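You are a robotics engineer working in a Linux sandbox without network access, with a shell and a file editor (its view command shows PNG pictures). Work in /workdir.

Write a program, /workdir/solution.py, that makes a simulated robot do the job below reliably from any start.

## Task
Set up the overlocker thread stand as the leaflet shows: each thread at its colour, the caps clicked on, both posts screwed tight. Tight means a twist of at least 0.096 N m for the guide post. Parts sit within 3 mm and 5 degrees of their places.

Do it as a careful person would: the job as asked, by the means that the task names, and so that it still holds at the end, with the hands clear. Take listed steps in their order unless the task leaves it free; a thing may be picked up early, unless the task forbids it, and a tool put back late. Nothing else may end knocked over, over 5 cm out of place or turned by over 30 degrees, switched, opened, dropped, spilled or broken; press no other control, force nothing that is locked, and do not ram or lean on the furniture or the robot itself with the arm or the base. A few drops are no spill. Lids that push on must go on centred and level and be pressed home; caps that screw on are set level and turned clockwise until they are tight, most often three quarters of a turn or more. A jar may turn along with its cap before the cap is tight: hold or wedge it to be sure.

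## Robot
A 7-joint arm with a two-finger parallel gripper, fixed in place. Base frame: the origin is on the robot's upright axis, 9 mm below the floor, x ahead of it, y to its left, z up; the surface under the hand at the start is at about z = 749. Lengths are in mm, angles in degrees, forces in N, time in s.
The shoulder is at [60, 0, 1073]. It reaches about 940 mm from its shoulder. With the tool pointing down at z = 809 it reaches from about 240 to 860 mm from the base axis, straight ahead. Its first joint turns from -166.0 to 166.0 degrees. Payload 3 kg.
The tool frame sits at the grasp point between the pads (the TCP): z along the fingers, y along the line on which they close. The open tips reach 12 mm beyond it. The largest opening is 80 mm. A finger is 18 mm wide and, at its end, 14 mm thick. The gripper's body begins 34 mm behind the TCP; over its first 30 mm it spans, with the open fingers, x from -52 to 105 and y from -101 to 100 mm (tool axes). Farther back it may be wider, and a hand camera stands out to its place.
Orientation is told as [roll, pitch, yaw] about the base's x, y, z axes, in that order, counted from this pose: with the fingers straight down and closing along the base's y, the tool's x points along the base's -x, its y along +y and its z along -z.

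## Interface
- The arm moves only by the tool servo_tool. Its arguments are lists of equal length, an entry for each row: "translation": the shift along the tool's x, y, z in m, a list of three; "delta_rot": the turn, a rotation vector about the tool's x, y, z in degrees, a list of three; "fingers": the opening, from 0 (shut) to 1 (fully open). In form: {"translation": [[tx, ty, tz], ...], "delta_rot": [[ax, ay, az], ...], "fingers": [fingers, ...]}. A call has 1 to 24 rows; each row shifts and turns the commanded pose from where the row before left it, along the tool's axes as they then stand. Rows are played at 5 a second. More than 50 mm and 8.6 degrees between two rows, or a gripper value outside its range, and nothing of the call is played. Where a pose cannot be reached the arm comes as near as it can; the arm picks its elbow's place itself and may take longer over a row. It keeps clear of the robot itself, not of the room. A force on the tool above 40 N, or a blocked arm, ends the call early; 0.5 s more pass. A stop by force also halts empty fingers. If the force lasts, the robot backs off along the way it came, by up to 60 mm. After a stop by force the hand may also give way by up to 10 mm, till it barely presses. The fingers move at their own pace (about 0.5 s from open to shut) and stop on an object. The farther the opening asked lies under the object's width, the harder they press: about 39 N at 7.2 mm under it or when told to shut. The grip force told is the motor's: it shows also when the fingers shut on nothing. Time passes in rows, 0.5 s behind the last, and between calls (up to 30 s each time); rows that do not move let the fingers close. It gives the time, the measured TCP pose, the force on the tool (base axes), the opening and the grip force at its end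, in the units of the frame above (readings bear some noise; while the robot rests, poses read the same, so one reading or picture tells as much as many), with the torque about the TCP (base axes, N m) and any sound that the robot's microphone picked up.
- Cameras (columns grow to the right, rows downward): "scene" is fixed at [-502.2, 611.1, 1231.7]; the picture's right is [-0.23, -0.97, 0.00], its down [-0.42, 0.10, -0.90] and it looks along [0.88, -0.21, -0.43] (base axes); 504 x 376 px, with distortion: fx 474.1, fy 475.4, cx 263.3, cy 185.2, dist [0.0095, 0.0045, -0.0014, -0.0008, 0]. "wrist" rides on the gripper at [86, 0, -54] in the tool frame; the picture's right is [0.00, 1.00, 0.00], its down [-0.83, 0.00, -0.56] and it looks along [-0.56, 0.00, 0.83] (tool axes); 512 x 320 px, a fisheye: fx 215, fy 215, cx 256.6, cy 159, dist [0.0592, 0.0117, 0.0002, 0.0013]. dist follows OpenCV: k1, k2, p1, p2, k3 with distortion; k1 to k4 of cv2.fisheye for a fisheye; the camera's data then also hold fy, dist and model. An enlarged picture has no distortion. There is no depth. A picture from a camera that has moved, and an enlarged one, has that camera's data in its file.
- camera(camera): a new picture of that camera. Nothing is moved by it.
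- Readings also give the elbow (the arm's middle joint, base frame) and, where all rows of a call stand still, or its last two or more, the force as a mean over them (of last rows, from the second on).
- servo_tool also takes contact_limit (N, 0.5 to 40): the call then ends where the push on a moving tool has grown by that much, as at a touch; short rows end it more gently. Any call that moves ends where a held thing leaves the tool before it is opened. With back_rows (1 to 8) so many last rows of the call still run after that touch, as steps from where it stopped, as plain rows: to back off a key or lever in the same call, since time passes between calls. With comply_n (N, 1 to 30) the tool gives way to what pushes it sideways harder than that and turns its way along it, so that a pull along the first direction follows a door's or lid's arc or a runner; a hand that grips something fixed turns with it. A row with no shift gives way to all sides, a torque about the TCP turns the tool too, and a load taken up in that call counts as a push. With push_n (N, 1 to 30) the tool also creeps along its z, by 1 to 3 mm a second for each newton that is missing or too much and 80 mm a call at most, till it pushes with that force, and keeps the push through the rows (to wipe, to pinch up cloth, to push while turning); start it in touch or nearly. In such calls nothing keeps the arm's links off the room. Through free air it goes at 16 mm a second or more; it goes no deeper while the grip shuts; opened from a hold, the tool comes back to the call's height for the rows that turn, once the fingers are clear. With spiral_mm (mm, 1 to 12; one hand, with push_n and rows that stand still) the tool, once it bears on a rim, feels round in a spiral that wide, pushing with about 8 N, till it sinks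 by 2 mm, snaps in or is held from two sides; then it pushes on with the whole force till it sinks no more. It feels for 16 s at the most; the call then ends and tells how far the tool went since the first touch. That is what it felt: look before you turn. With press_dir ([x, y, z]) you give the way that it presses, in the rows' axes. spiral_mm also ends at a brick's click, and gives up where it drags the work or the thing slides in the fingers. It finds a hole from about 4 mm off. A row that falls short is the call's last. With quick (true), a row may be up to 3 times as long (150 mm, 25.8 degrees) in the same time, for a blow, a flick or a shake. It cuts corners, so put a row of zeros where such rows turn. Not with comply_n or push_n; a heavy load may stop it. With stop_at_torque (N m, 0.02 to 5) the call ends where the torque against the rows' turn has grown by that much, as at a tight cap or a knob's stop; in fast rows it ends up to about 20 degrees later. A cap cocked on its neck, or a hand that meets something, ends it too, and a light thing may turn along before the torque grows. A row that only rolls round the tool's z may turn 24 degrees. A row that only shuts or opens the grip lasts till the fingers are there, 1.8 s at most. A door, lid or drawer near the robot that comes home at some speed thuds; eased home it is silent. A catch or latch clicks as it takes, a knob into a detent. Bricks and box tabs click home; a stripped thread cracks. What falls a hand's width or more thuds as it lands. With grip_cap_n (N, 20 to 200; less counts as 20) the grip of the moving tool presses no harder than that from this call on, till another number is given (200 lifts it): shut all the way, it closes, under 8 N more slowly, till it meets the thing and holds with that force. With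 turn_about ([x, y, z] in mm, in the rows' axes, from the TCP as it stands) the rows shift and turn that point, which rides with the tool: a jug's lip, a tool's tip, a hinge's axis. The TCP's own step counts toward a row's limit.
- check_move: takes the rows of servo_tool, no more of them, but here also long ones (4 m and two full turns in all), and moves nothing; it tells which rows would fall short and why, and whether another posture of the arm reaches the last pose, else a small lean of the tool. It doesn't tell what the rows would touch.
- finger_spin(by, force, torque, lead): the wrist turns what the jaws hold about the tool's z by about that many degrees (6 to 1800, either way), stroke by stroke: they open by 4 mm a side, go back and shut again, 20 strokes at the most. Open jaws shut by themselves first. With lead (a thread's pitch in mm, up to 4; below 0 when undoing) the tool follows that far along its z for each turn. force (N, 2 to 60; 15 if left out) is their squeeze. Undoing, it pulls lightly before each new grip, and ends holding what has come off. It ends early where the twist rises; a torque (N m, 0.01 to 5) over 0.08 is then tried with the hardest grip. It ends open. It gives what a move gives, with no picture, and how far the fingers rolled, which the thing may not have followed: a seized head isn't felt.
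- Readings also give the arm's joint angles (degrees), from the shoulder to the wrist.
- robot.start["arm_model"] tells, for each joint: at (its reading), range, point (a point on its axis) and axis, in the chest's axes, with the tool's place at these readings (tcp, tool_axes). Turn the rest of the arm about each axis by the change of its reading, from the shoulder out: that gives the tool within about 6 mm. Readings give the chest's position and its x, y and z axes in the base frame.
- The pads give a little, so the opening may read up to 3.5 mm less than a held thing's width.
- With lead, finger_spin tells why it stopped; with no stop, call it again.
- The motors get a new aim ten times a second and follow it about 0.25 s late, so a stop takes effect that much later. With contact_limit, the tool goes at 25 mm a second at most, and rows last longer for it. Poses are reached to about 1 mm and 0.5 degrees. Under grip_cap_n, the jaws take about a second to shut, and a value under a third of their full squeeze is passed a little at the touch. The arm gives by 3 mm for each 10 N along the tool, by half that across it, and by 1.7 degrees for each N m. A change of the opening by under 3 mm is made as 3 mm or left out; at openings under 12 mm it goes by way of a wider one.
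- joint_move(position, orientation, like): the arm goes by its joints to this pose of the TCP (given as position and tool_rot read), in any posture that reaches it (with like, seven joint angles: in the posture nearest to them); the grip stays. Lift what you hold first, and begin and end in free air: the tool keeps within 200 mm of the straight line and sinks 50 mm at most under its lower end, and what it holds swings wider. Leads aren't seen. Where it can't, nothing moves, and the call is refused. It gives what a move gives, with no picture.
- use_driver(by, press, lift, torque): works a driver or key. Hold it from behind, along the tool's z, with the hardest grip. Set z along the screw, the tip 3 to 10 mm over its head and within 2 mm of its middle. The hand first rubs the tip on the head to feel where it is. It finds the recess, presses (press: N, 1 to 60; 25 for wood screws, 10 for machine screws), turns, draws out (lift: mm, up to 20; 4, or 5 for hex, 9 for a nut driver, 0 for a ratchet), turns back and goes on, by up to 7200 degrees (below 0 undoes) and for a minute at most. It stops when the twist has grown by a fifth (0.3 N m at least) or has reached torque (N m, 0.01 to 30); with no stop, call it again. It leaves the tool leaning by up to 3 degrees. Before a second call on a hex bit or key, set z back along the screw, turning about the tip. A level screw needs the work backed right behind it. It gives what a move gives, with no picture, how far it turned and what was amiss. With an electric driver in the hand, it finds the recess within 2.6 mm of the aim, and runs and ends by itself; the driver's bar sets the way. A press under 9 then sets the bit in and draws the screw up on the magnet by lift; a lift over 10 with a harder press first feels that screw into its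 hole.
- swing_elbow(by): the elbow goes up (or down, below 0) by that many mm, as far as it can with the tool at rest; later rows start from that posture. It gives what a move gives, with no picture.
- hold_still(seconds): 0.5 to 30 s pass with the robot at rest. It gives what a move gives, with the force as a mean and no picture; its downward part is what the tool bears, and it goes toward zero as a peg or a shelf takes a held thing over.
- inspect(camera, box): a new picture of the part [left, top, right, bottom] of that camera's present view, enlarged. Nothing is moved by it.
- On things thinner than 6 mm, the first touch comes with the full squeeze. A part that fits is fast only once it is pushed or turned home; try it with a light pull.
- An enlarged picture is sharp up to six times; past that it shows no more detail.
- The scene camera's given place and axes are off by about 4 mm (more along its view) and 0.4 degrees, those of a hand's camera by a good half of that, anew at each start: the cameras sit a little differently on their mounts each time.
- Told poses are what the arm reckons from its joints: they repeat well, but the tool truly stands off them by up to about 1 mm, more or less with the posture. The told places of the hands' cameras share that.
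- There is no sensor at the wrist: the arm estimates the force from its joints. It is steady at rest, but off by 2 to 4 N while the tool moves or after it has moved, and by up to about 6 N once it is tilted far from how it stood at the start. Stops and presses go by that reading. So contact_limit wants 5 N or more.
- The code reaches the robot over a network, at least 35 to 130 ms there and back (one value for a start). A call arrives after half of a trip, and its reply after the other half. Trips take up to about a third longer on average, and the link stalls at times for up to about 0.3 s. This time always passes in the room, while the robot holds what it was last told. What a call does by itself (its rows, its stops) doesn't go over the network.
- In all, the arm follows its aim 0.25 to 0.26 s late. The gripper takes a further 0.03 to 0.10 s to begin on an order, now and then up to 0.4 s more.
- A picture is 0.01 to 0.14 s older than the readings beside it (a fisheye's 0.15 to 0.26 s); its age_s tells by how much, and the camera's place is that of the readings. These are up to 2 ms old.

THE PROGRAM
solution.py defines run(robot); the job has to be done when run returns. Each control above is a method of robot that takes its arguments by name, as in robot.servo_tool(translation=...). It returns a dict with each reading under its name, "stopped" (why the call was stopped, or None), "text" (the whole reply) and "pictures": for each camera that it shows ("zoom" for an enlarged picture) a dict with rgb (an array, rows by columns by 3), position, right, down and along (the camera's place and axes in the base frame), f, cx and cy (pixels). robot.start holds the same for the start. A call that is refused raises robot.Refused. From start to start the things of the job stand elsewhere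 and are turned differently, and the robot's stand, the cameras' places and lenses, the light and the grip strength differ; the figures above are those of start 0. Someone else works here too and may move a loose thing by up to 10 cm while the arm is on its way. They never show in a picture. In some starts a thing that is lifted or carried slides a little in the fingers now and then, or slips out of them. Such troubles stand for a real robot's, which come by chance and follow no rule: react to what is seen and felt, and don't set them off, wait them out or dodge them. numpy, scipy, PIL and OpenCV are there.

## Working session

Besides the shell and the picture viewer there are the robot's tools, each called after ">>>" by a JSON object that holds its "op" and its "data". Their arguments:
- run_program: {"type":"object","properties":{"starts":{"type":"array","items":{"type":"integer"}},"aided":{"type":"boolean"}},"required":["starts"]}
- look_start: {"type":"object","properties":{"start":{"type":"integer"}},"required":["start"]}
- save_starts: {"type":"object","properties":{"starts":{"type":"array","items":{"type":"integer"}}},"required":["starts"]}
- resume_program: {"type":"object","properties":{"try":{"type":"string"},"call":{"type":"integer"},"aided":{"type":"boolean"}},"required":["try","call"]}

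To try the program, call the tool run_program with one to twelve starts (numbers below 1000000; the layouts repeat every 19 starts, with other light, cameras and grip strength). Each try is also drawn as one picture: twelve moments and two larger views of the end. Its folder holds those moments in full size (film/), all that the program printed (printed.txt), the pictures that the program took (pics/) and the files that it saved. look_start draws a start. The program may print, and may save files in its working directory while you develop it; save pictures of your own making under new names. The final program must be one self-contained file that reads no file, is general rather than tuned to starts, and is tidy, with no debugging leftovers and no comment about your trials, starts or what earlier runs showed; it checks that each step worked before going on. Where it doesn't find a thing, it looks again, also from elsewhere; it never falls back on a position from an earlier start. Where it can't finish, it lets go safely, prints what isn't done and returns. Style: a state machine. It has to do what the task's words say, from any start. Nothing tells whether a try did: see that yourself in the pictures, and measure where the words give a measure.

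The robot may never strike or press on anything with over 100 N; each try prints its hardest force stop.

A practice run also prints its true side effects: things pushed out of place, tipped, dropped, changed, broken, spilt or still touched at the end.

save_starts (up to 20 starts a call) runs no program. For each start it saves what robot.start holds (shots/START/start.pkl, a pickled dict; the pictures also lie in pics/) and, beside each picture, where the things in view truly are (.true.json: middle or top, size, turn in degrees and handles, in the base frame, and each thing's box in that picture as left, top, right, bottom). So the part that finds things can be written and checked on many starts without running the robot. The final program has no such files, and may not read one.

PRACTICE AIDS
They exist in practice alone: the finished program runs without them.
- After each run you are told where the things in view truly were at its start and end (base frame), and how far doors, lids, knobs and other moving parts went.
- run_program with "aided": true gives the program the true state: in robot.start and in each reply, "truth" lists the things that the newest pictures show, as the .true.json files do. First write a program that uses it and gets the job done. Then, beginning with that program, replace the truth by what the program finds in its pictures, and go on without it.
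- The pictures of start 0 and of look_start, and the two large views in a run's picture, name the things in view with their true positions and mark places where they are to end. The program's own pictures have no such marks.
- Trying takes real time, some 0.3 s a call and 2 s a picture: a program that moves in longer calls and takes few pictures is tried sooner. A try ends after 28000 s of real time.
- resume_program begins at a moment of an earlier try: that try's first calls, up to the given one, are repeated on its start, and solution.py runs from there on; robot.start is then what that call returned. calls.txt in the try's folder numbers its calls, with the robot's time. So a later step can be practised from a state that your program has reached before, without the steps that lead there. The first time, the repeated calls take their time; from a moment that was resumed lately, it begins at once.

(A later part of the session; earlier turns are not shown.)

```bash
cd /workdir && cat src/d_search.py src/e_arm.py
```

```text
def edge_maps(view, spread):
    """For eight directions, how much of an edge facing that way lies within spread pixels."""
    if ("edges", spread) not in view.cache:
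        gx, gy = GRAIN * np.array(view.gradients(1.0))
        xx, xy, yy = (gx * gx).sum(2), (gx * gy).sum(2), (gy * gy).sum(2)
        disc = cv2.getStructuringElement(cv2.MORPH_ELLIPSE, (2 * spread - 1,) * 2)
        maps = []
        for x, y, _ in heading(22.5 * np.arange(8)).astype(np.float32):
            across = np.maximum(xx * x * x + 2 * xy * x * y + yy * y * y, 0)
            along = np.maximum(xx + yy - across, 0)
            edge = np.maximum(np.sqrt(across) - 1.2 * np.sqrt(along) - 1, 0)
            edge /= cv2.dilate(edge, np.ones((5, 5))) + 2.5
            maps.append(cv2.GaussianBlur(cv2.dilate(edge, disc), (0, 0), 0.5 * spread))
        maps = np.array(maps)
        view.cache["edges", spread] = np.int8((maps - 0.6 * maps.mean(0)) * view.open_mask() / GRAIN)
    return view.cache["edges", spread]


def sweep(view, points, tangents, offsets, tolerance):
    """Edge scores of an outline for each of the offsets by which it may be shifted."""
    spread = int(np.clip(round(tolerance * view.scale(points.mean(0))), 1, 6))
    maps = edge_maps(view, spread)
    along = view.project(points + 0.1 * tangents) - view.project(points)
    facing = np.rint(bearing(along.T) / 22.5 + 4).astype(int) % 8
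    pixels = np.rint(view.project(offsets[:, None] + points)).astype(int)
    x = np.clip(pixels[..., 0], 0, maps.shape[2] - 1)
    y = np.clip(pixels[..., 1], 0, maps.shape[1] - 1)
    return GRAIN * maps[facing, y, x].mean(1)


def score_offsets(shape, pose, views, offsets, tolerance, others=()):
    total, count = np.zeros(len(offsets)), 0
    for view in views:
        points, tangents, share = visible_outline(shape, pose, view, others)
        if len(points) > 8:
            every = slice(None, None, max(1, len(points) // 50))
            total += share * sweep(view, points[every], tangents[every], offsets, tolerance)
        count += max(share, 0.5)
    return total / count


def snap(shape, poses, views, offsets, tolerance, others=()):
    """The poses, each at its best offset, best first."""
    found = []
    for pose in poses:
        scores = score_offsets(shape, pose, views, offsets, tolerance, others)
        found.append((scores.max(), shift(offsets[scores.argmax()]) @ pose))
    return [pose for _, pose in sorted(found, key=lambda item: -item[0])]


def about_middle(shape, pose, vector):
    middle = apply(pose, shape.middle)
    return shift(middle) @ turn(vector) @ shift(-middle) @ pose


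def resting(shape, place, tip, towards):
    """The pose of a shape that rests at a place with its z tipped towards a bearing."""
    axes = rot(towards * EZ) @ rot(tip * EY)
    origin = place - axes @ shape.middle * [1, 1, 0] - (shape.skin @ axes[2]).min() * EZ
    return frame(axes, origin)


def best_views(shape, pose, views, others, count=4):
    """The views that show a shape best, each from a side of its own."""
    middle = apply(pose, shape.middle)

    def worth(view):
        if not view.shows(apply(pose, shape.skin[::7])).any():
            return 0
        share = visible_outline(shape, pose, view, others)[2]
        return share ** 2 * view.f / norm(middle - view.eye) * (share > 0.25)

    chosen = []
    for value, view in sorted(((worth(view), view) for view in views), key=lambda item: -item[0]):
        if value > 0 and all(angle(view.eye - middle, v.eye - middle) > 12 for v in chosen):
            chosen.append(view)
    return chosen[:count]


def patch(view, pose, radius, height):
    """Median brightness and tint on a ring about a thing's axis; NaN where it is out of view."""
    points = apply(pose, radius * heading(np.arange(0, 360, 30)) + height * EZ)
    pixels = view.project(points[view.shows(points)])
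    if not len(pixels):
        return np.nan, np.full(2, np.nan)
    return (np.median(view.pick(view.rgb, pixels).mean(1)),
            np.median(view.pick(view.tint(), pixels), 0))


def hole_depth(view, pose, height):
    """How much darker the middle of an end face is than the face."""
    return 1 - patch(view, pose, 1.5, height)[0] / (patch(view, pose, 7.5, height)[0] + 1)


def overlaps(shape, pose, others):
    """Whether a shape would share its space with one of the (shape, pose) pairs."""
    core = apply(pose, shape.middle + 0.6 * (shape.skin[::3] - shape.middle))
    return any(other.holds(apply(inv(at), core), 0).mean() > 0.1 for other, at in others
               if norm(apply(at, other.middle) - core[0]) < other.reach + 2 * shape.reach)


def fit_stand(pose, views, spread, others=(), shape=FOOT, slack=(10, 10, 10, 2, 2, 5)):
    """The foot's best fit within spread mm of a pose, as (support, pose)."""
    starts = [pose @ turn(a * EZ) for a in (0, -spread / 5, spread / 5)]
    pose = snap(shape, starts, views, grid(spread, 1.5), 1.5, others)[0]
    pose = fit(shape, pose, views, COARSE[1:], np.minimum(slack, (10, 10, 10, 0.5, 0.5, 5)), others)
    pose = fit(shape, pose, views, FINE, slack, others)
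    return support(shape, pose, views, others, least=0.1), pose


def find_foot_in(view, table, others=()):
    """The foot's pose by its row of coloured dots, or None."""
    for _, row, stretch in colour_rows(view, table + PLATE):
        row[:3, 3] = view.eye + (row[:3, 3] - view.eye) * stretch
        rough = row @ shift(-DOT_Y * EY)
        score, pose = fit_stand(rough, [view], 8, [(shape, rough @ at) for shape, at in others])
        if score > 0.55:
            return pose
    return None


# ---------------------------------------------------------------- kinds of parts

TILE = 72.0
Grasp = collections.namedtuple("Grasp", "held width pitch cost")


class Kind:
    """A sort of part: how it rests, looks, is gripped and goes on its seat."""

    name, shape = "", None
    lying, leans, sure = 90.0, (13, 23), 0.6    # tilts at rest; least support of a sighting
    rocks = ()                  # tilts from which it drops back onto its base
    grips = ()                  # where it is gripped from above, from the side, from below
    ends = ()                   # where else it may be gripped from the side
    turns = range(0, 360, 15)   # turns about its z that leave it the same
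    entry = SPINDLE             # height over its seat at which it meets its pin
    engaged = 0.0               # height under which it is safely on that pin
    drop = 0.0                  # height at which it is let go
    proud = 2.0                 # height at which it may stand until it is fastened
    fastening = None

    def __init__(self):
        self.mirages = []       # poses at which a close look did not bear a sighting out

    def looks_right(self, pose, view):
        return True

    def grasp(self, height, pitch, back=0, cost=0):
        """A hold at a height, pitched about the closing line and drawn back along the fingers."""
        tool = frame(DOWN, height * EZ) @ turn(pitch * EY) @ shift(-back * EZ)
        x, y, z = apply(inv(tool), self.shape.skin).T
        return Grasp(inv(tool), 2 * y[(np.abs(x) < 9) & (z < 12)].max(), pitch, cost + 2 * back)

    def grasps(self):
        for pitch, back in itertools.product(range(-165, 181, 15), (0, 5, 11)):
            if back < 6 or 30 < abs(pitch) < 150:
                yield self.grasp(self.grips[(abs(pitch) > 60) + (abs(pitch) > 105)], pitch, back)
        for height, pitch in itertools.product(self.ends, (-120, -105, -90, -75, 75, 90, 105)):
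            yield self.grasp(height, pitch, 5, 10 * abs(height - self.grips[1]) / self.shape.reach)
        for side in (-90, 90) if self.shape.height < WIDE / 2 else ():
            endwise = frame(rot(side * EX), self.shape.middle) @ shift(-2 * EZ)
            yield Grasp(inv(endwise), self.shape.height, 90, 20)

    def landings(self):
        """The tilts at which it may be let go on the table, each with the tilt it then rests at."""
        return ([(tip, 0) for tip in (0, *self.rocks)]
                + [(self.lying, self.lying), (self.lying + 18, self.lying), (180, 180)])

    def rests(self, place, fallen):
        step = 30 if self.shape.reach < 30 else 15 if self.shape.reach < 60 else 6
        over = [(180, 0)] + [(self.lying, towards) for towards in range(0, 360, step)]
        return [resting(self.shape, place, *tilt) for tilt in [(0, 0)] + over * fallen]

    def variants(self, pose, sight):
        """Poses near one that was guessed along a line of sight, from which to start a fit."""
        if abs(pose[2, 2]) < 0.7:
            turns = [180 * EZ] + [a * 50 / self.shape.reach * EZ for a in (-6, -3, 3, 6)]
            turns += [a * unit(np.cross(pose[:3, 2], sight)) for a in (-15, -10, -5, 5, 10, 15)]
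        else:
            turns = [a * heading(b) for a in self.leans for b in np.arange(0, 360, 600 / a)]
            pose = about_middle(self.shape, pose,
                                rotvec(swing(pose[:3, 2], np.sign(pose[2, 2]) * EZ)))
        return [pose] + [about_middle(self.shape, pose, vector) for vector in turns]

    def guesses(self, view, tiles, fallen):
        """Rough poses in one picture as (score, pose)."""
        offsets = grid(TILE / 2, 2.0)
        side = int(np.sqrt(len(offsets)))
        for place in tiles[view.shows(tiles[:, None] + grid(TILE, TILE / 2)).any(1)]:
            for pose in self.rests(place + 3 * EZ, fallen):
                points, tangents = self.shape.outline(apply(inv(pose), view.eye))
                every = slice(None, None, max(1, len(points) // 40))
                scores = sweep(view, apply(pose, points[every]), tangents[every] @ pose[:3, :3].T,
                               offsets, 2.0)
                tops = cv2.dilate(scores.reshape(side, side), np.ones((15, 15))).ravel()
                for k in np.flatnonzero((scores >= tops) & (scores > 0.2)):
                    yield scores[k], shift(offsets[k]) @ pose

    def settle(self, rough, views, others, sight=EZ, lift=3):
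        """The best fit as (support, pose) near a rough pose, or higher on its line of sight."""
        views = best_views(self.shape, rough, views, others)
        best = 0.0, rough
        if not views:
            return best
        offsets = np.vstack([grid(6, 1.5) + z * sight / sight[2] for z in range(-3, lift + 1, 3)])
        starts = snap(self.shape, [rough] + self.variants(rough, sight), views, offsets, 1.5, others)
        for start in [rough] + starts[:3]:
            pose = fit(self.shape, start, views, COARSE[1:], others=others)
            if abs(pose[2, 2]) < 0.7:
                slides = np.arange(-0.2, 0.2, 0.01)[:, None] * self.shape.reach * pose[:3, 2]
                pose = snap(self.shape, [pose], views, slides, 1.0, others)[0]
                pose = fit(self.shape, pose, views, COARSE[2:], others=others)
            score = support(self.shape, pose, views, others)
            if score > best[0] and np.mean([self.looks_right(pose, v) for v in views]) >= 0.5:
                best = score, pose
        return best


class Centring(Kind):
    name, shape, lying, grips = "centring cone", CENTRING, 97.0, (27, 18, 10)
    rocks, engaged, drop = (15, 28, 38), 95.0, 57.0

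    def looks_right(self, pose, view):
        brightness, tint = patch(view, pose, 7.5, 30)
        if angle(pose[:3, 2], view.eye - pose[:3, 3]) < 55 and hole_depth(view, pose, 36) < 0.15:
            return False
        return not (norm(tint) > 0.35 or brightness < 25)


class Cap(Kind):
    name, shape, rocks, grips = "cap", CAP, (15, 30, 43), (13, 9.5, 6)
    entry, engaged, proud, fastening = SPINDLE - CAP_SEAT, 8.0, 13.0, "press"

    def looks_right(self, pose, view):
        seen_from = angle(pose[:3, 2], view.eye - pose[:3, 3])
        if seen_from < 65 and abs(hole_depth(view, pose, 19)) > 0.12:
            return False
        if seen_from > 115 and hole_depth(view, pose, 0) < 0.08:
            return False
        brightness, tint = patch(view, pose, 7, 19 if seen_from < 90 else 0)
        dull = pose[2, 2] > 0.7 and brightness < 0.8 * patch(view, pose, 26, 10)[0]
        return not (norm(tint) > 0.25 or dull)


class Thread(Kind):
    shape, lying, leans, sure, grips = THREAD, 94.4, (8,), 0.5, (77.5, 50, 22)
    ends, engaged = (13, 25, 72, 83), 25.0

    def __init__(self, colour):
        super().__init__()
        self.colour = colour
        self.name = f"{colour} thread"

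    def looks_right(self, pose, view):
        body = apply(pose, 0.8 * (self.shape.skin[::3] - self.shape.middle) + self.shape.middle)
        pixels = view.project(body[view.shows(body)])
        return view.pick(view.colour_mask(self.colour, 1.3), pixels).sum() > 0.4 * len(pixels)

    def guesses(self, view, tiles, fallen):
        table = tiles[0, 2]
        for place, width in view.blobs(self.colour, table + 40, (1.0,)):
            if width > 25 and norm((tiles - place)[:, :2], axis=1).min() < TILE:
                place[2] = table + 2
                offsets = grid(min(width / 2 + 6, 70), 3.0)
                for pose in self.rests(place, True):
                    scores = score_offsets(self.shape, pose, [view], offsets, 3.0)
                    pose = shift(offsets[scores.argmax()]) @ pose
                    if scores.max() > 0.15 and self.looks_right(pose, view):
                        yield scores.max(), pose


class Post(Kind):
    name, shape, leans, grips, ends = "guide post", POST, (), (164, 100, 22), (20, 60, 130, 168)
    entry, engaged, proud, fastening = STUD, 7.0, 7.0, "screw"

    def looks_right(self, pose, view):
        (grip, _), (shaft, tint) = patch(view, pose, 3, 158), patch(view, pose, 3, 120)
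        return not (grip > 90 or abs(pose[2, 2]) < 0.7 and (shaft < 1.4 * grip or norm(tint) > 0.3))


class Bar(Kind):
    name, shape, turns = "guide bar", BAR, (0,)
    entry, engaged = POST.height - POST_SHOULDER, 5.0

    def grasps(self):
        for side, pitch, back in itertools.product((0, 180), range(-30, 31, 15), (0, 6)):
            tool = turn(side * EZ) @ frame(DOWN, (7 + back) * EZ) @ turn(pitch * EY)
            yield Grasp(inv(tool), 18.0, pitch, 2 * back)

    def variants(self, pose, sight):
        return [about_middle(self.shape, pose, a * EZ) for a in (-3, -1.5, 1.5, 3)]

    def guesses(self, view, tiles, fallen):
        for height in (6, 13, 20) + (40, 65, 90, 115, 140) * fallen:
            for _, row, _ in colour_rows(view, tiles[0, 2] + height):
                pose = row @ shift((0, STUD_Y, -6))
                offsets = grid(4, 2.0)
                scores = score_offsets(self.shape, pose, [view], offsets, 2.0)
                yield scores.max(), shift(offsets[scores.argmax()]) @ pose


def detect(kind, views, tiles, others, wanted, fallen):
    """Up to wanted (support, pose) of a kind on some tiles of the table, besides known things."""
    guesses = [(score, pose, view) for view in views
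               for score, pose in kind.guesses(view.without(others * fallen), tiles, fallen)]
    guesses = sorted(guesses, key=lambda guess: -guess[0])[:1500]
    scores = np.array([score for score, _, _ in guesses])
    marks = np.array([apply(pose, kind.shape.middle) for _, pose, _ in guesses])
    axes = np.array([pose[:3, 2] for _, pose, _ in guesses])
    backed = [np.sort(np.append(scores[(norm(marks - mark, axis=1) < 9) & (axes @ axis > 0.99)],
                                0.15))[-2:].sum() for mark, axis in zip(marks, axes)]
    found, tried = [], []
    for k in np.argsort(-scores - backed):
        _, rough, view = guesses[k]
        certain = [(kind.shape, pose) for score, pose in found if score > 0.78]
        if len(tried) >= 12 + 4 * wanted + 16 * fallen or len(certain) >= wanted:
            break
        if any(norm(marks[k] - marks[j]) < 10 and axes[k] @ axes[j] > 0.9
               for j in tried) or overlaps(kind.shape, rough, others[1:] + certain):
            continue
        tried.append(k)
        score, pose = kind.settle(rough, views, others + certain, view.eye - marks[k], 3 + 21 * fallen)
        if 0.45 < score < 0.7:
            score, pose = kind.settle(pose, views, others + certain)
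        low = apply(pose, kind.shape.skin)[:, 2].min() - tiles[0, 2]
        score -= 0.15 * sum(norm((pose - mirage)[:3, 3]) < 15 for mirage in kind.mirages)
        if (score > kind.sure - 0.08 * fallen and -7 < low < (150 if fallen else 24)
                and not overlaps(kind.shape, pose, others)):
            found = sorted(found + [(score, pose)], key=lambda item: -item[0])
            found = [item for n, item in enumerate(found) if not overlaps(
                kind.shape, item[1], [(kind.shape, better) for _, better in found[:n]])]
    return found[:wanted]


# ---------------------------------------------------------------- the arm


class Setback(Exception):
    """A step did not work out; the job looks again and retries."""


class Blocked(Setback):
    """The hand did not get where it was sent, so the next attempt should go another way."""


class Kinematics:
    """The arm's joint model, to tell which poses it reaches with the elbow up."""

    def __init__(self, start):
        model = start["arm_model"]
        chest = frame(np.array(start["chest axes"]).T, start["chest position"])
        self.at = np.array(model["at"])
        self.low, self.high = np.array(model["range"]).T
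        self.points = apply(chest, model["point"])
        self.axes = unit(np.array(model["axis"]) @ chest[:3, :3].T)
        self.tool = chest @ frame(np.array(model["tool_axes"]).T, model["tcp"])
        self.shoulder = self.points[0]

    def forward(self, joints):
        """Tool poses, joint places and joint axes for rows of joint angles."""
        chain = np.tile(np.eye(4), (len(joints), 1, 1))
        points, axes = [], []
        for point, axis, change in zip(self.points, self.axes, (joints - self.at).T):
            points.append(chain[:, :3, :3] @ point + chain[:, :3, 3])
            axes.append(chain[:, :3, :3] @ axis)
            link = np.tile(np.eye(4), (len(joints), 1, 1))
            link[:, :3, :3] = rot(change[:, None] * axis)
            link[:, :3, 3] = point - link[:, :3, :3] @ point
            chain = chain @ link
        return chain @ self.tool, np.stack(points, 1), np.stack(axes, 1)

    def outward(self, point):
        return bearing(point - self.shoulder)

    def split(self, pose):
        """The tool's lean and spin as the arm sees them; spin breaks where the wrist ends."""
        axes = rot(-self.outward(pose[:3, 3]) * EZ) @ pose[:3, :3]
        lean = swing(-EZ, axes[:, 2])
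        spin = bearing((lean.T @ axes @ DOWN)[:, 0])
        return rotvec(lean), (spin + 135) % 360 - 135

    def join(self, position, lean, spin):
        axes = rot(self.outward(position) * EZ) @ rot(lean) @ rot(spin * EZ) @ DOWN
        return frame(axes, position)

    def between(self, a, b, fractions):
        """Poses on a straight way from a to b that keeps the wrist within its range."""
        ends = [(pose[:3, 3], *self.split(pose)) for pose in (a, b)]
        return [self.join(*((1 - t) * u + t * v for u, v in zip(*ends))) for t in fractions]

    def solve(self, poses):
        """Joint angles, places and axes, and the degrees left to the nearest limit, by pose."""
        poses = np.array(poses)
        joints = np.array([(self.outward(pose[:3, 3]), 25, 0, 105, 0, 50, -self.split(pose)[1])
                           for pose in poses])
        ease = np.array([1, 1, 0.15, 1, 1, 1, 1])
        for _ in range(25):
            tools, points, axes = self.forward(joints)
            twist = poses[:, :3, :3] @ tools[:, :3, :3].transpose(0, 2, 1)
            error = np.hstack([(poses - tools)[:, :3, 3] / 300,
                               Rotation.from_matrix(twist).as_rotvec()])
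            columns = np.concatenate([np.cross(axes, tools[:, None, :3, 3] - points) / 300, axes], 2)
            columns *= ease[:, None]
            system = columns.transpose(0, 2, 1) @ columns + 2e-4 * np.eye(6)
            change = np.degrees(columns @ np.linalg.solve(system, error[..., None]))[..., 0] * ease
            change /= np.maximum(np.abs(change).max(1, keepdims=True) / 20, 1)
            joints = np.clip(joints + change, self.low, self.high)
        left = np.minimum(joints - self.low, self.high - joints).min(1)
        stretch, sag, wrist_flip = joints[:, 3] - 30, 45 - np.abs(joints[:, 2]), joints[:, 5] + 5
        left = np.min([left, stretch, sag, np.maximum(wrist_flip, 6)], 0)
        return joints, points, axes, np.where(norm(error, axis=1) < 0.003, left, -1)


class Arm:
    """Moves the tool to poses and takes pictures."""

    def __init__(self, robot):
        self.robot = robot
        self.model = Kinematics(robot.start)
        self.mount = MOUNT
        self.lens = View(robot.start["pictures"]["wrist"], WIDE, MOUNT)
        self.opening = WIDE
        self.heard = ""
        self.read(robot.start)

    def read(self, reply):
        axes = Rotation.from_euler("xyz", reply["tool_rot"], degrees=True).as_matrix() @ DOWN
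        self.pose = frame(axes, reply["position"])
        self.gap = reply["finger_gap"]
        self.force = np.array(reply["force"])
        self.elbow = np.array(reply["elbow"])
        joints = np.array(reply["joint angles"])
        self.wound = (abs(joints[2]) > 75 or abs(joints[4]) > 95
                      or min(*(joints - self.model.low), *(self.model.high - joints)) < 2)
        self.heard += str(reply.get("heard", ""))
        return reply

    def play(self, poses, **options):
        """Runs the tool through poses, one a row; tells why it was stopped, if it was."""
        steps = [inv(a) @ b for a, b in zip([self.pose] + poses, poses)]
        for first in range(0, len(steps), 24):
            rows = steps[first:first + 24]
            reply = self.read(self.robot.servo_tool(
                translation=[(row[:3, 3] / 1000).round(7).tolist() for row in rows],
                delta_rot=[rotvec(row).round(4).tolist() for row in rows],
                fingers=[self.opening / WIDE] * len(rows), **options))
            if "left the tool" in (reply["stopped"] or ""):
                raise Setback(reply["stopped"])
            if reply["stopped"]:
                return reply["stopped"]
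        return None

    def line(self, a, b, pace):
        """Rows from a to b that start and end gently."""
        samples = self.model.between(a, b, np.linspace(0, 1, 13))
        turned = 12 * max(norm(rotvec(inv(u) @ v)) for u, v in zip(samples, samples[1:]))
        count = int(np.ceil(max(norm((b - a)[:3, 3]) / pace, turned / 8, 1e-6)))
        lengths = np.ones(1) if count < 2 else np.array([0.5, *[1] * (count - 1), 0.5])
        return self.model.between(a, b, np.cumsum(lengths) / lengths.sum())

    def move(self, *way, pace=40, rest=0):
        """Goes through free air by the given poses, then rests for some rows."""
        start = self.pose
        poses = [pose for a, b in zip((start, *way), way) for pose in self.line(a, b, pace)]
        stopped = self.play(poses + [poses[-1]] * rest)
        if stopped:
            reached = np.argmin([apart(self.pose, pose) for pose in poses])
            self.play(self.line(self.pose, ([start] * 3 + poses)[reached], 15))
            raise Blocked(stopped)
        if apart(self.pose, way[-1]) > 12:
            raise Blocked("the arm fell short")

    def probe(self, pose, limit=7, pace=5):
        """Goes slowly to a pose and tells whether something stopped the tool on the way."""
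        return bool(self.play(self.line(self.pose, pose, pace), contact_limit=limit))

    def nudge(self, offset):
        """Shifts the arm's aim, whether or not the tool can follow."""
        return self.play([shift(offset) @ self.pose] * 3)

    def grip(self, opening, rows=3):
        self.opening = float(np.clip(opening, 0, WIDE))
        self.play([self.pose] * rows)

    def spin(self, by, **options):
        """Turns what lies between the fingers; tells how far they rolled and why they stopped."""
        reply = self.read(self.robot.finger_spin(by=by, force=20, **options))
        self.opening = min(self.gap, WIDE)
        return reply.get("fingers rolled", 0), reply["stopped"] or ""

    def lift_elbow(self):
        """Brings the elbow back up, where the plans count on it, if it has sagged to a side."""
        if norm(self.model.solve([self.pose])[1][0, 3] - self.elbow) > 60:
            with contextlib.suppress(self.robot.Refused):
                self.read(self.robot.swing_elbow(by=200))

    def climb(self, height):
        """Goes straight up to a height, or as near to it as the arm can."""
        self.play(self.line(self.pose, at_height(self.pose, max(height, height_of(self.pose))), 15))

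    def unwind(self, pose):
        """Goes by the joints to a pose, in the posture that the plans count on."""
        turned = Rotation.from_matrix(pose[:3, :3] @ DOWN).as_euler("xyz", degrees=True)
        with contextlib.suppress(self.robot.Refused):
            self.read(self.robot.joint_move(position=pose[:3, 3].tolist(), orientation=turned.tolist(),
                                            like=self.model.solve([pose])[0][0].tolist()))

    def inspect(self, box=(140, 0, 372, 232)):
        """An enlarged picture; by default of all that lies ahead of the fingers."""
        reply = self.robot.inspect(camera="wrist", box=[int(edge) for edge in box])
        return View(reply["pictures"]["zoom"], self.gap, self.mount)

    def zoom(self, points, margin=6):
        """An enlarged picture that takes in the given points."""
        self.lens.tool = self.pose
        self.lens.remount(self.mount)
        pixels = self.lens.project(np.asarray(points))
        size = np.array(self.lens.rgb.shape[1::-1])
        low = np.clip(pixels.min(0) - margin, (70, 0), size - (90, 20))
        high = np.clip(pixels.max(0) + margin, low + 20, size - (70, 0))
        middle, half = (low + high) / 2, np.clip((high - low) / 2, 38, 150)
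        return self.inspect([*np.maximum(middle - half, 0), *np.minimum(middle + half, size)])

    def viewpoint(self, point, distance, spin, off=24, tip=0):
        """A tool pose, tipped about its y, that sees a point off degrees beside the tool's z."""
        axes = rot((self.model.outward(point) + spin) * EZ) @ DOWN @ rot(tip * EY)
        return frame(axes, point - axes @ (distance * rot(-off * EY)[:, 2] + self.mount[:3, 3]))
```

```bash
cd /workdir && cat src/f_room.py src/g_world.py
```

```text
# ---------------------------------------------------------------- the room


def find_leaflet(cloud, table):
    """The leaflet's pose from the largest steep plane in a point cloud, or None."""
    points = cloud[cloud[:, 2] > table + 20]
    if len(points) < 100:
        return None
    a, b, c = points[np.random.default_rng(0).integers(len(points), size=(3, 1500))]
    normals = unit(np.cross(b - a, c - a))
    near = np.abs(points @ normals.T - (normals * a).sum(1)) < 4
    points = points[near[:, (near.sum(0) * (np.abs(np.abs(normals[:, 2]) - 0.5) < 0.1)).argmax()]]
    points = points[norm(points - np.median(points, 0), axis=1) < 290]
    if len(points) < 100:
        return None
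    middle = points.mean(0)
    normal = np.linalg.svd(points - middle, full_matrices=False)[2][2]
    normal *= np.sign(normal[2])
    across = unit(np.cross(EZ, normal))
    up = np.cross(normal, across)
    middle += across * np.percentile((points - middle) @ across, (1, 99)).mean()
    return frame(np.array([across, up, normal]).T, middle + up * (table - middle[2]) / up[2])


def find_clutter(cloud, table, things):
    """Points of things on the table other than the given (shape, pose) pairs, thickened."""
    points = cloud[(cloud[:, 2] > table + 25) & (cloud[:, 2] < table + 300)]
    known = cKDTree(np.vstack([apply(pose, shape.skin) for shape, pose in things])[:, :2])
    points = points[known.query(points[:, :2])[0] > 30]
    if len(points):
        points = points[cKDTree(points).query(points, 5)[0][:, -1] < 25]
    return (points[:, None] + grid(8, 4)).reshape(-1, 3)


def find_spots(views, table, things, cell=4.0):
    """Bare places of the table, those under lying threads too, and the free radius about each."""
    places = grid(1100, cell) + (table + 2) * EZ
    side = int(np.sqrt(len(places)))
    seen, plain = np.zeros((2, len(places)))
    for view in views:
        slope = GRAIN * np.hypot(*(norm(g, axis=2) for g in view.gradients(2.0)))
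        for shape, pose in things:
            skin = apply(pose, shape.skin)
            if shape is THREAD and abs(pose[2, 2]) < 0.5 and view.shows(skin).any():
                wider = (skin[::5, None] + grid(6, 6)).reshape(-1, 3)
                cv2.fillConvexPoly(slope, cv2.convexHull(np.int32(view.project(wider))), 0)
        shown = view.shows(places)
        seen += shown
        plain += shown & view.pick(cv2.dilate(slope, np.ones((5, 5))) < 9, view.project(places))
        view.cache.clear()
    bare = ((plain > 0.6 * seen) & (seen > 1)).reshape(side, side).astype(np.uint8)
    room = cell * cv2.distanceTransform(bare, cv2.DIST_L2, 5)
    patches = cv2.connectedComponents((room > 14).astype(np.uint8))[1]
    corners = np.vstack([apply(pose, shape.skin if shape is LEAFLET else shape.middle)
                         for shape, pose in things])[:, 1::-1] / cell
    among = cv2.fillConvexPoly(np.zeros_like(bare), cv2.convexHull(np.int32(corners + side // 2)), 1)
    free = (np.isin(patches, patches[among > 0]) & (room > 25)
            & (cell * cv2.distanceTransform(1 - among, cv2.DIST_L2, 5) < 280))
    free[np.arange(side) % 4 > 0] = free[:, np.arange(side) % 4 > 0] = False
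    return places[free.ravel()] - 2 * EZ, room[free]


class Zone:
    """The convex patch of ground over which the hand may go; beyond it there may be walls."""

    WAYS = heading(np.arange(0, 360, 5))

    def __init__(self, *groups):
        """Each group is some points and a margin around them."""
        self.bounds = np.vstack([points @ self.WAYS.T + margin for points, margin in groups]).max(0)

    def holds(self, points):
        return (points @ self.WAYS.T < self.bounds).all((-1, -2))


class Relief:
    """A height map of things, to tell whether something can come down among them."""

    CELL = 1.0

    def __init__(self, points):
        self.corner = points[:, :2].min(0) - 40
        cells = self.cells(points)
        self.maps = {0: np.zeros(cells.max(0) + int(40 / self.CELL), np.float32)}
        np.maximum.at(self.maps[0], tuple(cells.T), points[:, 2])

    def cells(self, points):
        return np.rint((points[..., :2] - self.corner) / self.CELL).astype(int)

    def depth(self, points, margin):
        """How far sets of points (..., n, 3) must rise to keep a margin from everything."""
        if margin not in self.maps:
            size = 2 * int(round(margin / self.CELL)) + 1
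            disc = cv2.getStructuringElement(cv2.MORPH_ELLIPSE, (size, size))
            self.maps[margin] = cv2.dilate(self.maps[0], disc) + margin
        heights = self.maps[margin]
        x, y = np.moveaxis(np.clip(self.cells(points), 0, np.array(heights.shape) - 1), -1, 0)
        return (heights[x, y] - points[..., 2]).max(-1)


BODY_SKIN = box_skin(HAND_BODY, 9)
BALL = np.vstack([np.cos(dip) * heading(np.arange(0, 360, 15)) - np.sin(dip) * EZ
                  for dip in np.radians((0, 25, 45, 60, 75))])
STEEPEST = 62.0         # the most that the tool may lean
STROKE = 22.0           # a stroke of the fingertips rolls a part this far, or drags it twice as far
Move = collections.namedtuple("Move", "cost tool grasp goal")
NO_MOVE = Move(np.inf, None, None, None)


def cheapest(moves):
    return min(moves, key=lambda move: move.cost, default=NO_MOVE)


def spread_out(poses, points):
    poses = np.array(poses)
    return points @ poses[:, :3, :3].transpose(0, 2, 1) + poses[:, None, :3, 3]


class Planner:
    """Rates tool poses by their clearance, lean and distance from the arm's limits."""

    def __init__(self, model, world, obstacles):
        self.model, self.world, self.table, self.zone = model, world, world.table, world.zone
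        self.relief = Relief(obstacles)

    def links(self, tools):
        """Points on the wrist and forearm for each tool pose, and the room left in the joints."""
        _, places, axes, left = self.model.solve(tools)
        elbow, wrist, hinge = places[:, 3], places[:, 5], axes[:, 5]
        centres = [wrist, places[:, 6], wrist + 70 * hinge, wrist - 70 * hinge,
                   *(wrist + t * (elbow - wrist) for t in (0.2, 0.4, 0.6))]
        return np.hstack([centre[:, None] + 58 * BALL for centre in centres]), left

    def crowding(self, points, margins):
        cost = np.zeros(len(points))
        for margin, price in zip(margins[::-1], (4, 10, 25, np.inf)):
            cost[self.relief.depth(points, margin) > 0] = price
        return cost

    def costs(self, tools, gap, floor):
        """The cost of each tool pose with the fingers gap apart and above a floor."""
        tools = np.array(tools)
        lean = np.degrees(np.arccos(np.clip(-tools[:, 2, 2], -1, 1)))
        roll = np.degrees(np.arcsin(np.clip(np.abs(tools[:, 2, 1]), 0, 1)))
        cost = np.where((lean < STEEPEST) & (roll < 30), 0.25 * lean + lean ** 2 / 150 + 0.4 * roll, np.inf)
        for skin, lowest, margins in ((box_skin(finger_boxes(gap), 4), floor, (1, 3, 6, 10)),
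                                      (BODY_SKIN, self.table + 15, (4, 8, 14, 22))):
            left = np.isfinite(cost)
            points = spread_out(tools[left], skin)
            cost[left] += np.where(points[..., 2].min(1) < lowest, np.inf,
                                   self.crowding(points, margins))
        left = np.isfinite(cost)
        if left.any():
            points, room = self.links(np.vstack([tools[left], shift(110 * EZ) @ tools[left]]))
            points, room = points[:left.sum()], room.reshape(2, -1).min(0)
            fits = ((room > 3) & (points[..., 2].min(1) > self.table + 25)
                    & self.zone.holds(points[:, ::3])
                    & self.zone.holds(spread_out(tools[left], box_skin(HAND_BODY, 300))))
            cost[left] += np.where(fits, 0.7 * np.maximum(25 - room, 0), np.inf)
            cost[left] += self.crowding(points, (8, 10, 14, 22))
        for pose in self.world.shunned:
            cost += 30 * ((norm((tools - pose)[:, :2, 3], axis=1) < 25)
                          & (np.abs(tools[:, :3, 1] @ pose[:3, 1]) > 0.8)
                          & (tools[:, :3, 2] @ pose[:3, 2] > 0.85))
        return cost

    def best_turn(self, kind, pose, grasp, slack, floor):
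        """The cheapest way to hold a part at a pose with a grasp, over its equal turns."""
        if len(kind.turns) > 1:
            pose = pose @ turn(bearing(pose[2, :2]) * EZ)
        goals = [pose @ turn(a * EZ) for a in kind.turns]
        tools = np.array(goals) @ inv(grasp.held)
        costs = self.costs(tools, grasp.width + slack, floor) + grasp.cost
        return Move(costs.min(), tools[costs.argmin()], grasp, goals[costs.argmin()])

    def picks(self, kind, pose, pitch=180):
        """The possible ways to take a part with grasps of up to some pitch."""
        floor = apply(pose, kind.shape.skin)[:, 2].min() + 0.8 - (8 if kind.shape is BAR else 0)
        tilt = angle(pose[:3, 2], EZ)
        moves = [self.best_turn(kind, pose, grasp, 8, max(floor, self.table + 0.8))
                 for grasp in kind.grasps()
                 if abs(abs(grasp.pitch) - tilt) < STEEPEST and abs(grasp.pitch) <= pitch]
        return [move for move in moves if move.cost < np.inf]

    def onto_seat(self, kind, seat, grasp):
        """The best way to hold a part with a grasp where it is let go over its seat."""
        return self.best_turn(kind, shift(kind.drop * EZ) @ seat, grasp, 6, self.table + PLATE)

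    def onto_table(self, part, grasp, tip, rest):
        """The best way to put a part down at one of its landings, so that it is easy to take."""
        kind, (places, room) = part.kind, self.world.spots
        skin = apply(resting(kind.shape, np.zeros(3), tip, 0), kind.shape.skin)
        radius = norm(skin[:, :2], axis=1).max()
        disc = grid(1, 0.05)
        disc = disc[norm(disc, axis=1) <= 1]
        price = np.abs(norm((places - self.model.shoulder)[:, :2], axis=1) - 620) / 12
        price += norm((places - part.pose[:3, 3])[:, :2], axis=1) / 15
        price += np.where(room < 0.7 * radius, np.inf, 0.5 * np.maximum(radius + 35 - room, 0))
        apart_from_work = cKDTree(self.world.busy(part)[:, :2]).query(places[:, :2])[0]
        price += 0.4 * np.maximum(skin[:, 2].max() - apart_from_work, 0)
        for reach, height, cost in ((radius + 12, 8, np.inf), (radius + 50, 45, 20), (200, 110, 8)):
            price[self.relief.depth(places[:, None] + reach * disc + height * EZ, 8) > 0] += cost
        moves = []
        for _ in range(6):
            if not np.isfinite(price).any() or len(moves) > 5:
                break
            place, extra = places[price.argmin()], price.min()
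            price[norm(places - place, axis=1) < 45] = np.inf
            for side in (180, 150, 210, 120, 240, 90, 270) if tip or len(kind.turns) == 1 else (0,):
                goal = resting(kind.shape, place, tip, self.model.outward(place) + side)
                move = self.best_turn(kind, goal, grasp, 10, self.table + 0.3)
                if move.cost < np.inf:
                    after = resting(kind.shape, place, rest, bearing(goal[:3, 1]) - 90)
                    onward = cheapest(self.picks(kind, after, 0.75 * rest)).cost
                    if onward < np.inf:
                        moves.append(move._replace(cost=move.cost + extra + onward))
        return cheapest(moves)

    def prospect(self, kind, pose, way):
        """The cost of shifting a part along a level way until it can be taken."""
        skin, cost = apply(pose, kind.shape.skin), np.inf
        for step in STROKE * np.arange(1, 8)[:, None] * way:
            if self.relief.depth(skin + step, 1) > 8 or not self.world.top.holds(skin + step + TILE * way):
                break
            onward = cheapest(self.picks(kind, shift(step) @ pose)).cost
            if onward < np.inf:
                return onward + norm(step)
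            cost = 500 - norm(step)
        return cost

    def strokes(self, kind, pose):
        """The ways to roll or drag a low part under the shut fingertips, from tool to goal."""
        skin, lying = apply(pose, kind.shape.skin), abs(pose[2, 2]) < 0.5
        for side in range(0, 360, 90 if lying else 45) if np.ptp(skin[:, 2]) < 70 else ():
            way = heading(bearing(pose[:3, 2]) + side)
            rolls, onward = lying and side % 180, self.prospect(kind, pose, way)
            top = apply(pose, kind.shape.middle * (1 + 0.5 * way @ pose[:3, 2]))
            top[2] = skin[norm((skin - top)[:, :2], axis=1) < (6 if lying else 15), 2].max()
            for spin, pitch in itertools.product((90, 270) if rolls else range(0, 360, 30),
                                                 range(-45, 46, 15)):
                axes = rot((bearing(way) + spin) * EZ) @ DOWN @ rot(pitch * EY)
                start = top - axes @ (-9 * np.sign(pitch), 0, FINGERTIP) - 0.6 * STROKE * way * bool(rolls)
                ends = [frame(axes, start), frame(axes, start + 2 * STROKE * way)]
                yield Move(self.costs(ends, 0, self.table).sum() + onward, ends[0], None, ends[1])

    def crossing(self, way, skin, floor):
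        """The lowest heights at which the tool can follow a way with the points that it carries."""
        points = spread_out(way, skin)
        rise = np.maximum(self.relief.depth(points, 22), floor - points[..., 2].min(1))
        links, room = self.links(way)
        rise = np.maximum(rise, np.where(room > 0, self.relief.depth(links, 22), rise))
        return np.array(way)[:, 2, 3] + rise


# ---------------------------------------------------------------- what the robot knows


class Part:
    """A part of the kit; its pose is None while it is lost.

    From then until it has been seen from close by again, hint is where it was last.
    """

    def __init__(self, kind):
        self.kind = kind
        self.pose = self.hint = self.seat = None
        self.setbacks = 0

    def lose(self):
        if self.hint is None:
            self.hint = apply(self.pose, self.kind.shape.middle)
        else:
            self.kind.mirages.append(self.pose)
        self.pose = None


class Seat:
    """A place on the foot for a part."""

    def __init__(self, kind, x, y, z):
        self.kind, self.local = kind, shift((x, y, z))
        self.part, self.fast, self.done = None, False, False

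    def fill(self, part):
        self.part, part.seat = part, self

    def empty(self):
        self.part.seat = None
        self.part, self.fast, self.done = None, False, False


class World:
    """The foot, the parts, their seats in the leaflet's order, and what else is on the table."""

    def __init__(self):
        centring, cap, post = Centring(), Cap(), Post()
        self.steps = [
            [Seat(centring, x, 0, 0) for x in SPINDLE_X],
            [Seat(Thread(colour), x, 0, 0) for colour, x in zip(COLOURS, SPINDLE_X)],
            [Seat(cap, x, 0, CAP_SEAT) for x in SPINDLE_X],
            [Seat(post, x, STUD_Y, 0) for x in STUD_X],
            [Seat(Bar(), 0, STUD_Y, POST_SHOULDER)]]
        self.seats = sum(self.steps, [])
        self.parts = sorted((Part(seat.kind) for seat in self.seats),
                            key=lambda part: (part.kind.shape is not THREAD, -part.kind.shape.reach))
        self.foot = self.leaflet = self.spots = None
        self.zone = None    # where the hand may go
        self.top = None     # where a part may lie
        self.shunned = []   # tool poses that the hand failed to get to
        self.table = TABLE_ABOUT
        self.clutter = np.zeros((0, 3))

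    def place_foot(self, pose):
        for part in self.parts:
            if part.seat:
                part.pose = pose @ inv(self.foot) @ part.pose
        self.foot = pose

    def loose(self):
        return [part for part in self.parts if part.pose is not None and not part.seat]

    def lost(self):
        return [part for part in self.parts if part.pose is None]

    def things(self, *but):
        """Everything of known shape as (shape, pose), the foot first."""
        fixed = [(FOOT, self.foot), (LEAFLET, self.leaflet)]
        parts = [(part.kind.shape, part.pose) for part in self.parts if part not in but]
        return [(shape, pose) for shape, pose in fixed + parts if pose is not None]

    def obstacles(self, *but):
        return np.vstack([self.table * EZ, self.clutter,
                          *(apply(pose, shape.skin) for shape, pose in self.things(*but))])

    def busy(self, *but):
        """Places at which the hand still has to work."""
        return np.array([apply(self.foot, seat.local[:3, 3]) for seat in self.seats]
                        + [part.pose[:3, 3] for part in self.loose() if part not in but])

    def recheck(self, views, *but):
        """Marks the loose parts that the views should show, and don't, as lost."""
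        for part in self.loose():
            shape, others = part.kind.shape, self.things(part)
            if part in but:
                continue
            clear = [view for view in views if view.shows(apply(part.pose, shape.middle))
                     and visible_outline(shape, part.pose, view, others)[2] > 0.75]
            if not clear:
                continue
            near = fit(shape, part.pose, clear, COARSE[1:], (2, 2, 1, 3, 3, 3), others)
            if support(shape, near, clear, others) < part.kind.sure - 0.1:
                part.lose()

    def find_lost(self, views, fallen):
        """Looks in the views for the lost parts, upright or also fallen over."""
        tiles = grid(1100, TILE) + self.table * EZ
        if self.top:
            tiles = tiles[self.top.holds(tiles[:, None])]
        for kind in dict.fromkeys(part.kind for part in self.lost()):
            missing = [part for part in self.lost() if part.kind is kind]
            found = detect(kind, views, tiles, self.things(), len(missing), fallen)
            for part, (_, pose) in zip(missing, found):
                part.pose = pose

    def rise_on(self, seat, views):
        """How far a seat's part stands above its place, or None if the views don't show it there."""
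        kind, home, others = seat.kind, self.foot @ seat.local, self.things(seat.part)
        lifts = np.arange(0, kind.proud + 2)[:, None, None] * EZ + grid(1, 1)
        pose = snap(kind.shape, [home], views, lifts.reshape(-1, 3), 1.0, others)[0]
        pose = fit(kind.shape, pose, views, COARSE[2:], (1, 1, 3, 2, 2, 1), others)
        off = (pose - home)[:3, 3]
        if (support(kind.shape, pose, views, others, least=0.15) < kind.sure - 0.05
                or norm(off[:2]) > 3 or angle(pose[:3, 2], home[:3, 2]) > 5
                or not -2.5 < off[2] < kind.proud):
            return None
        seat.part.pose = pose
        return off[2]
```

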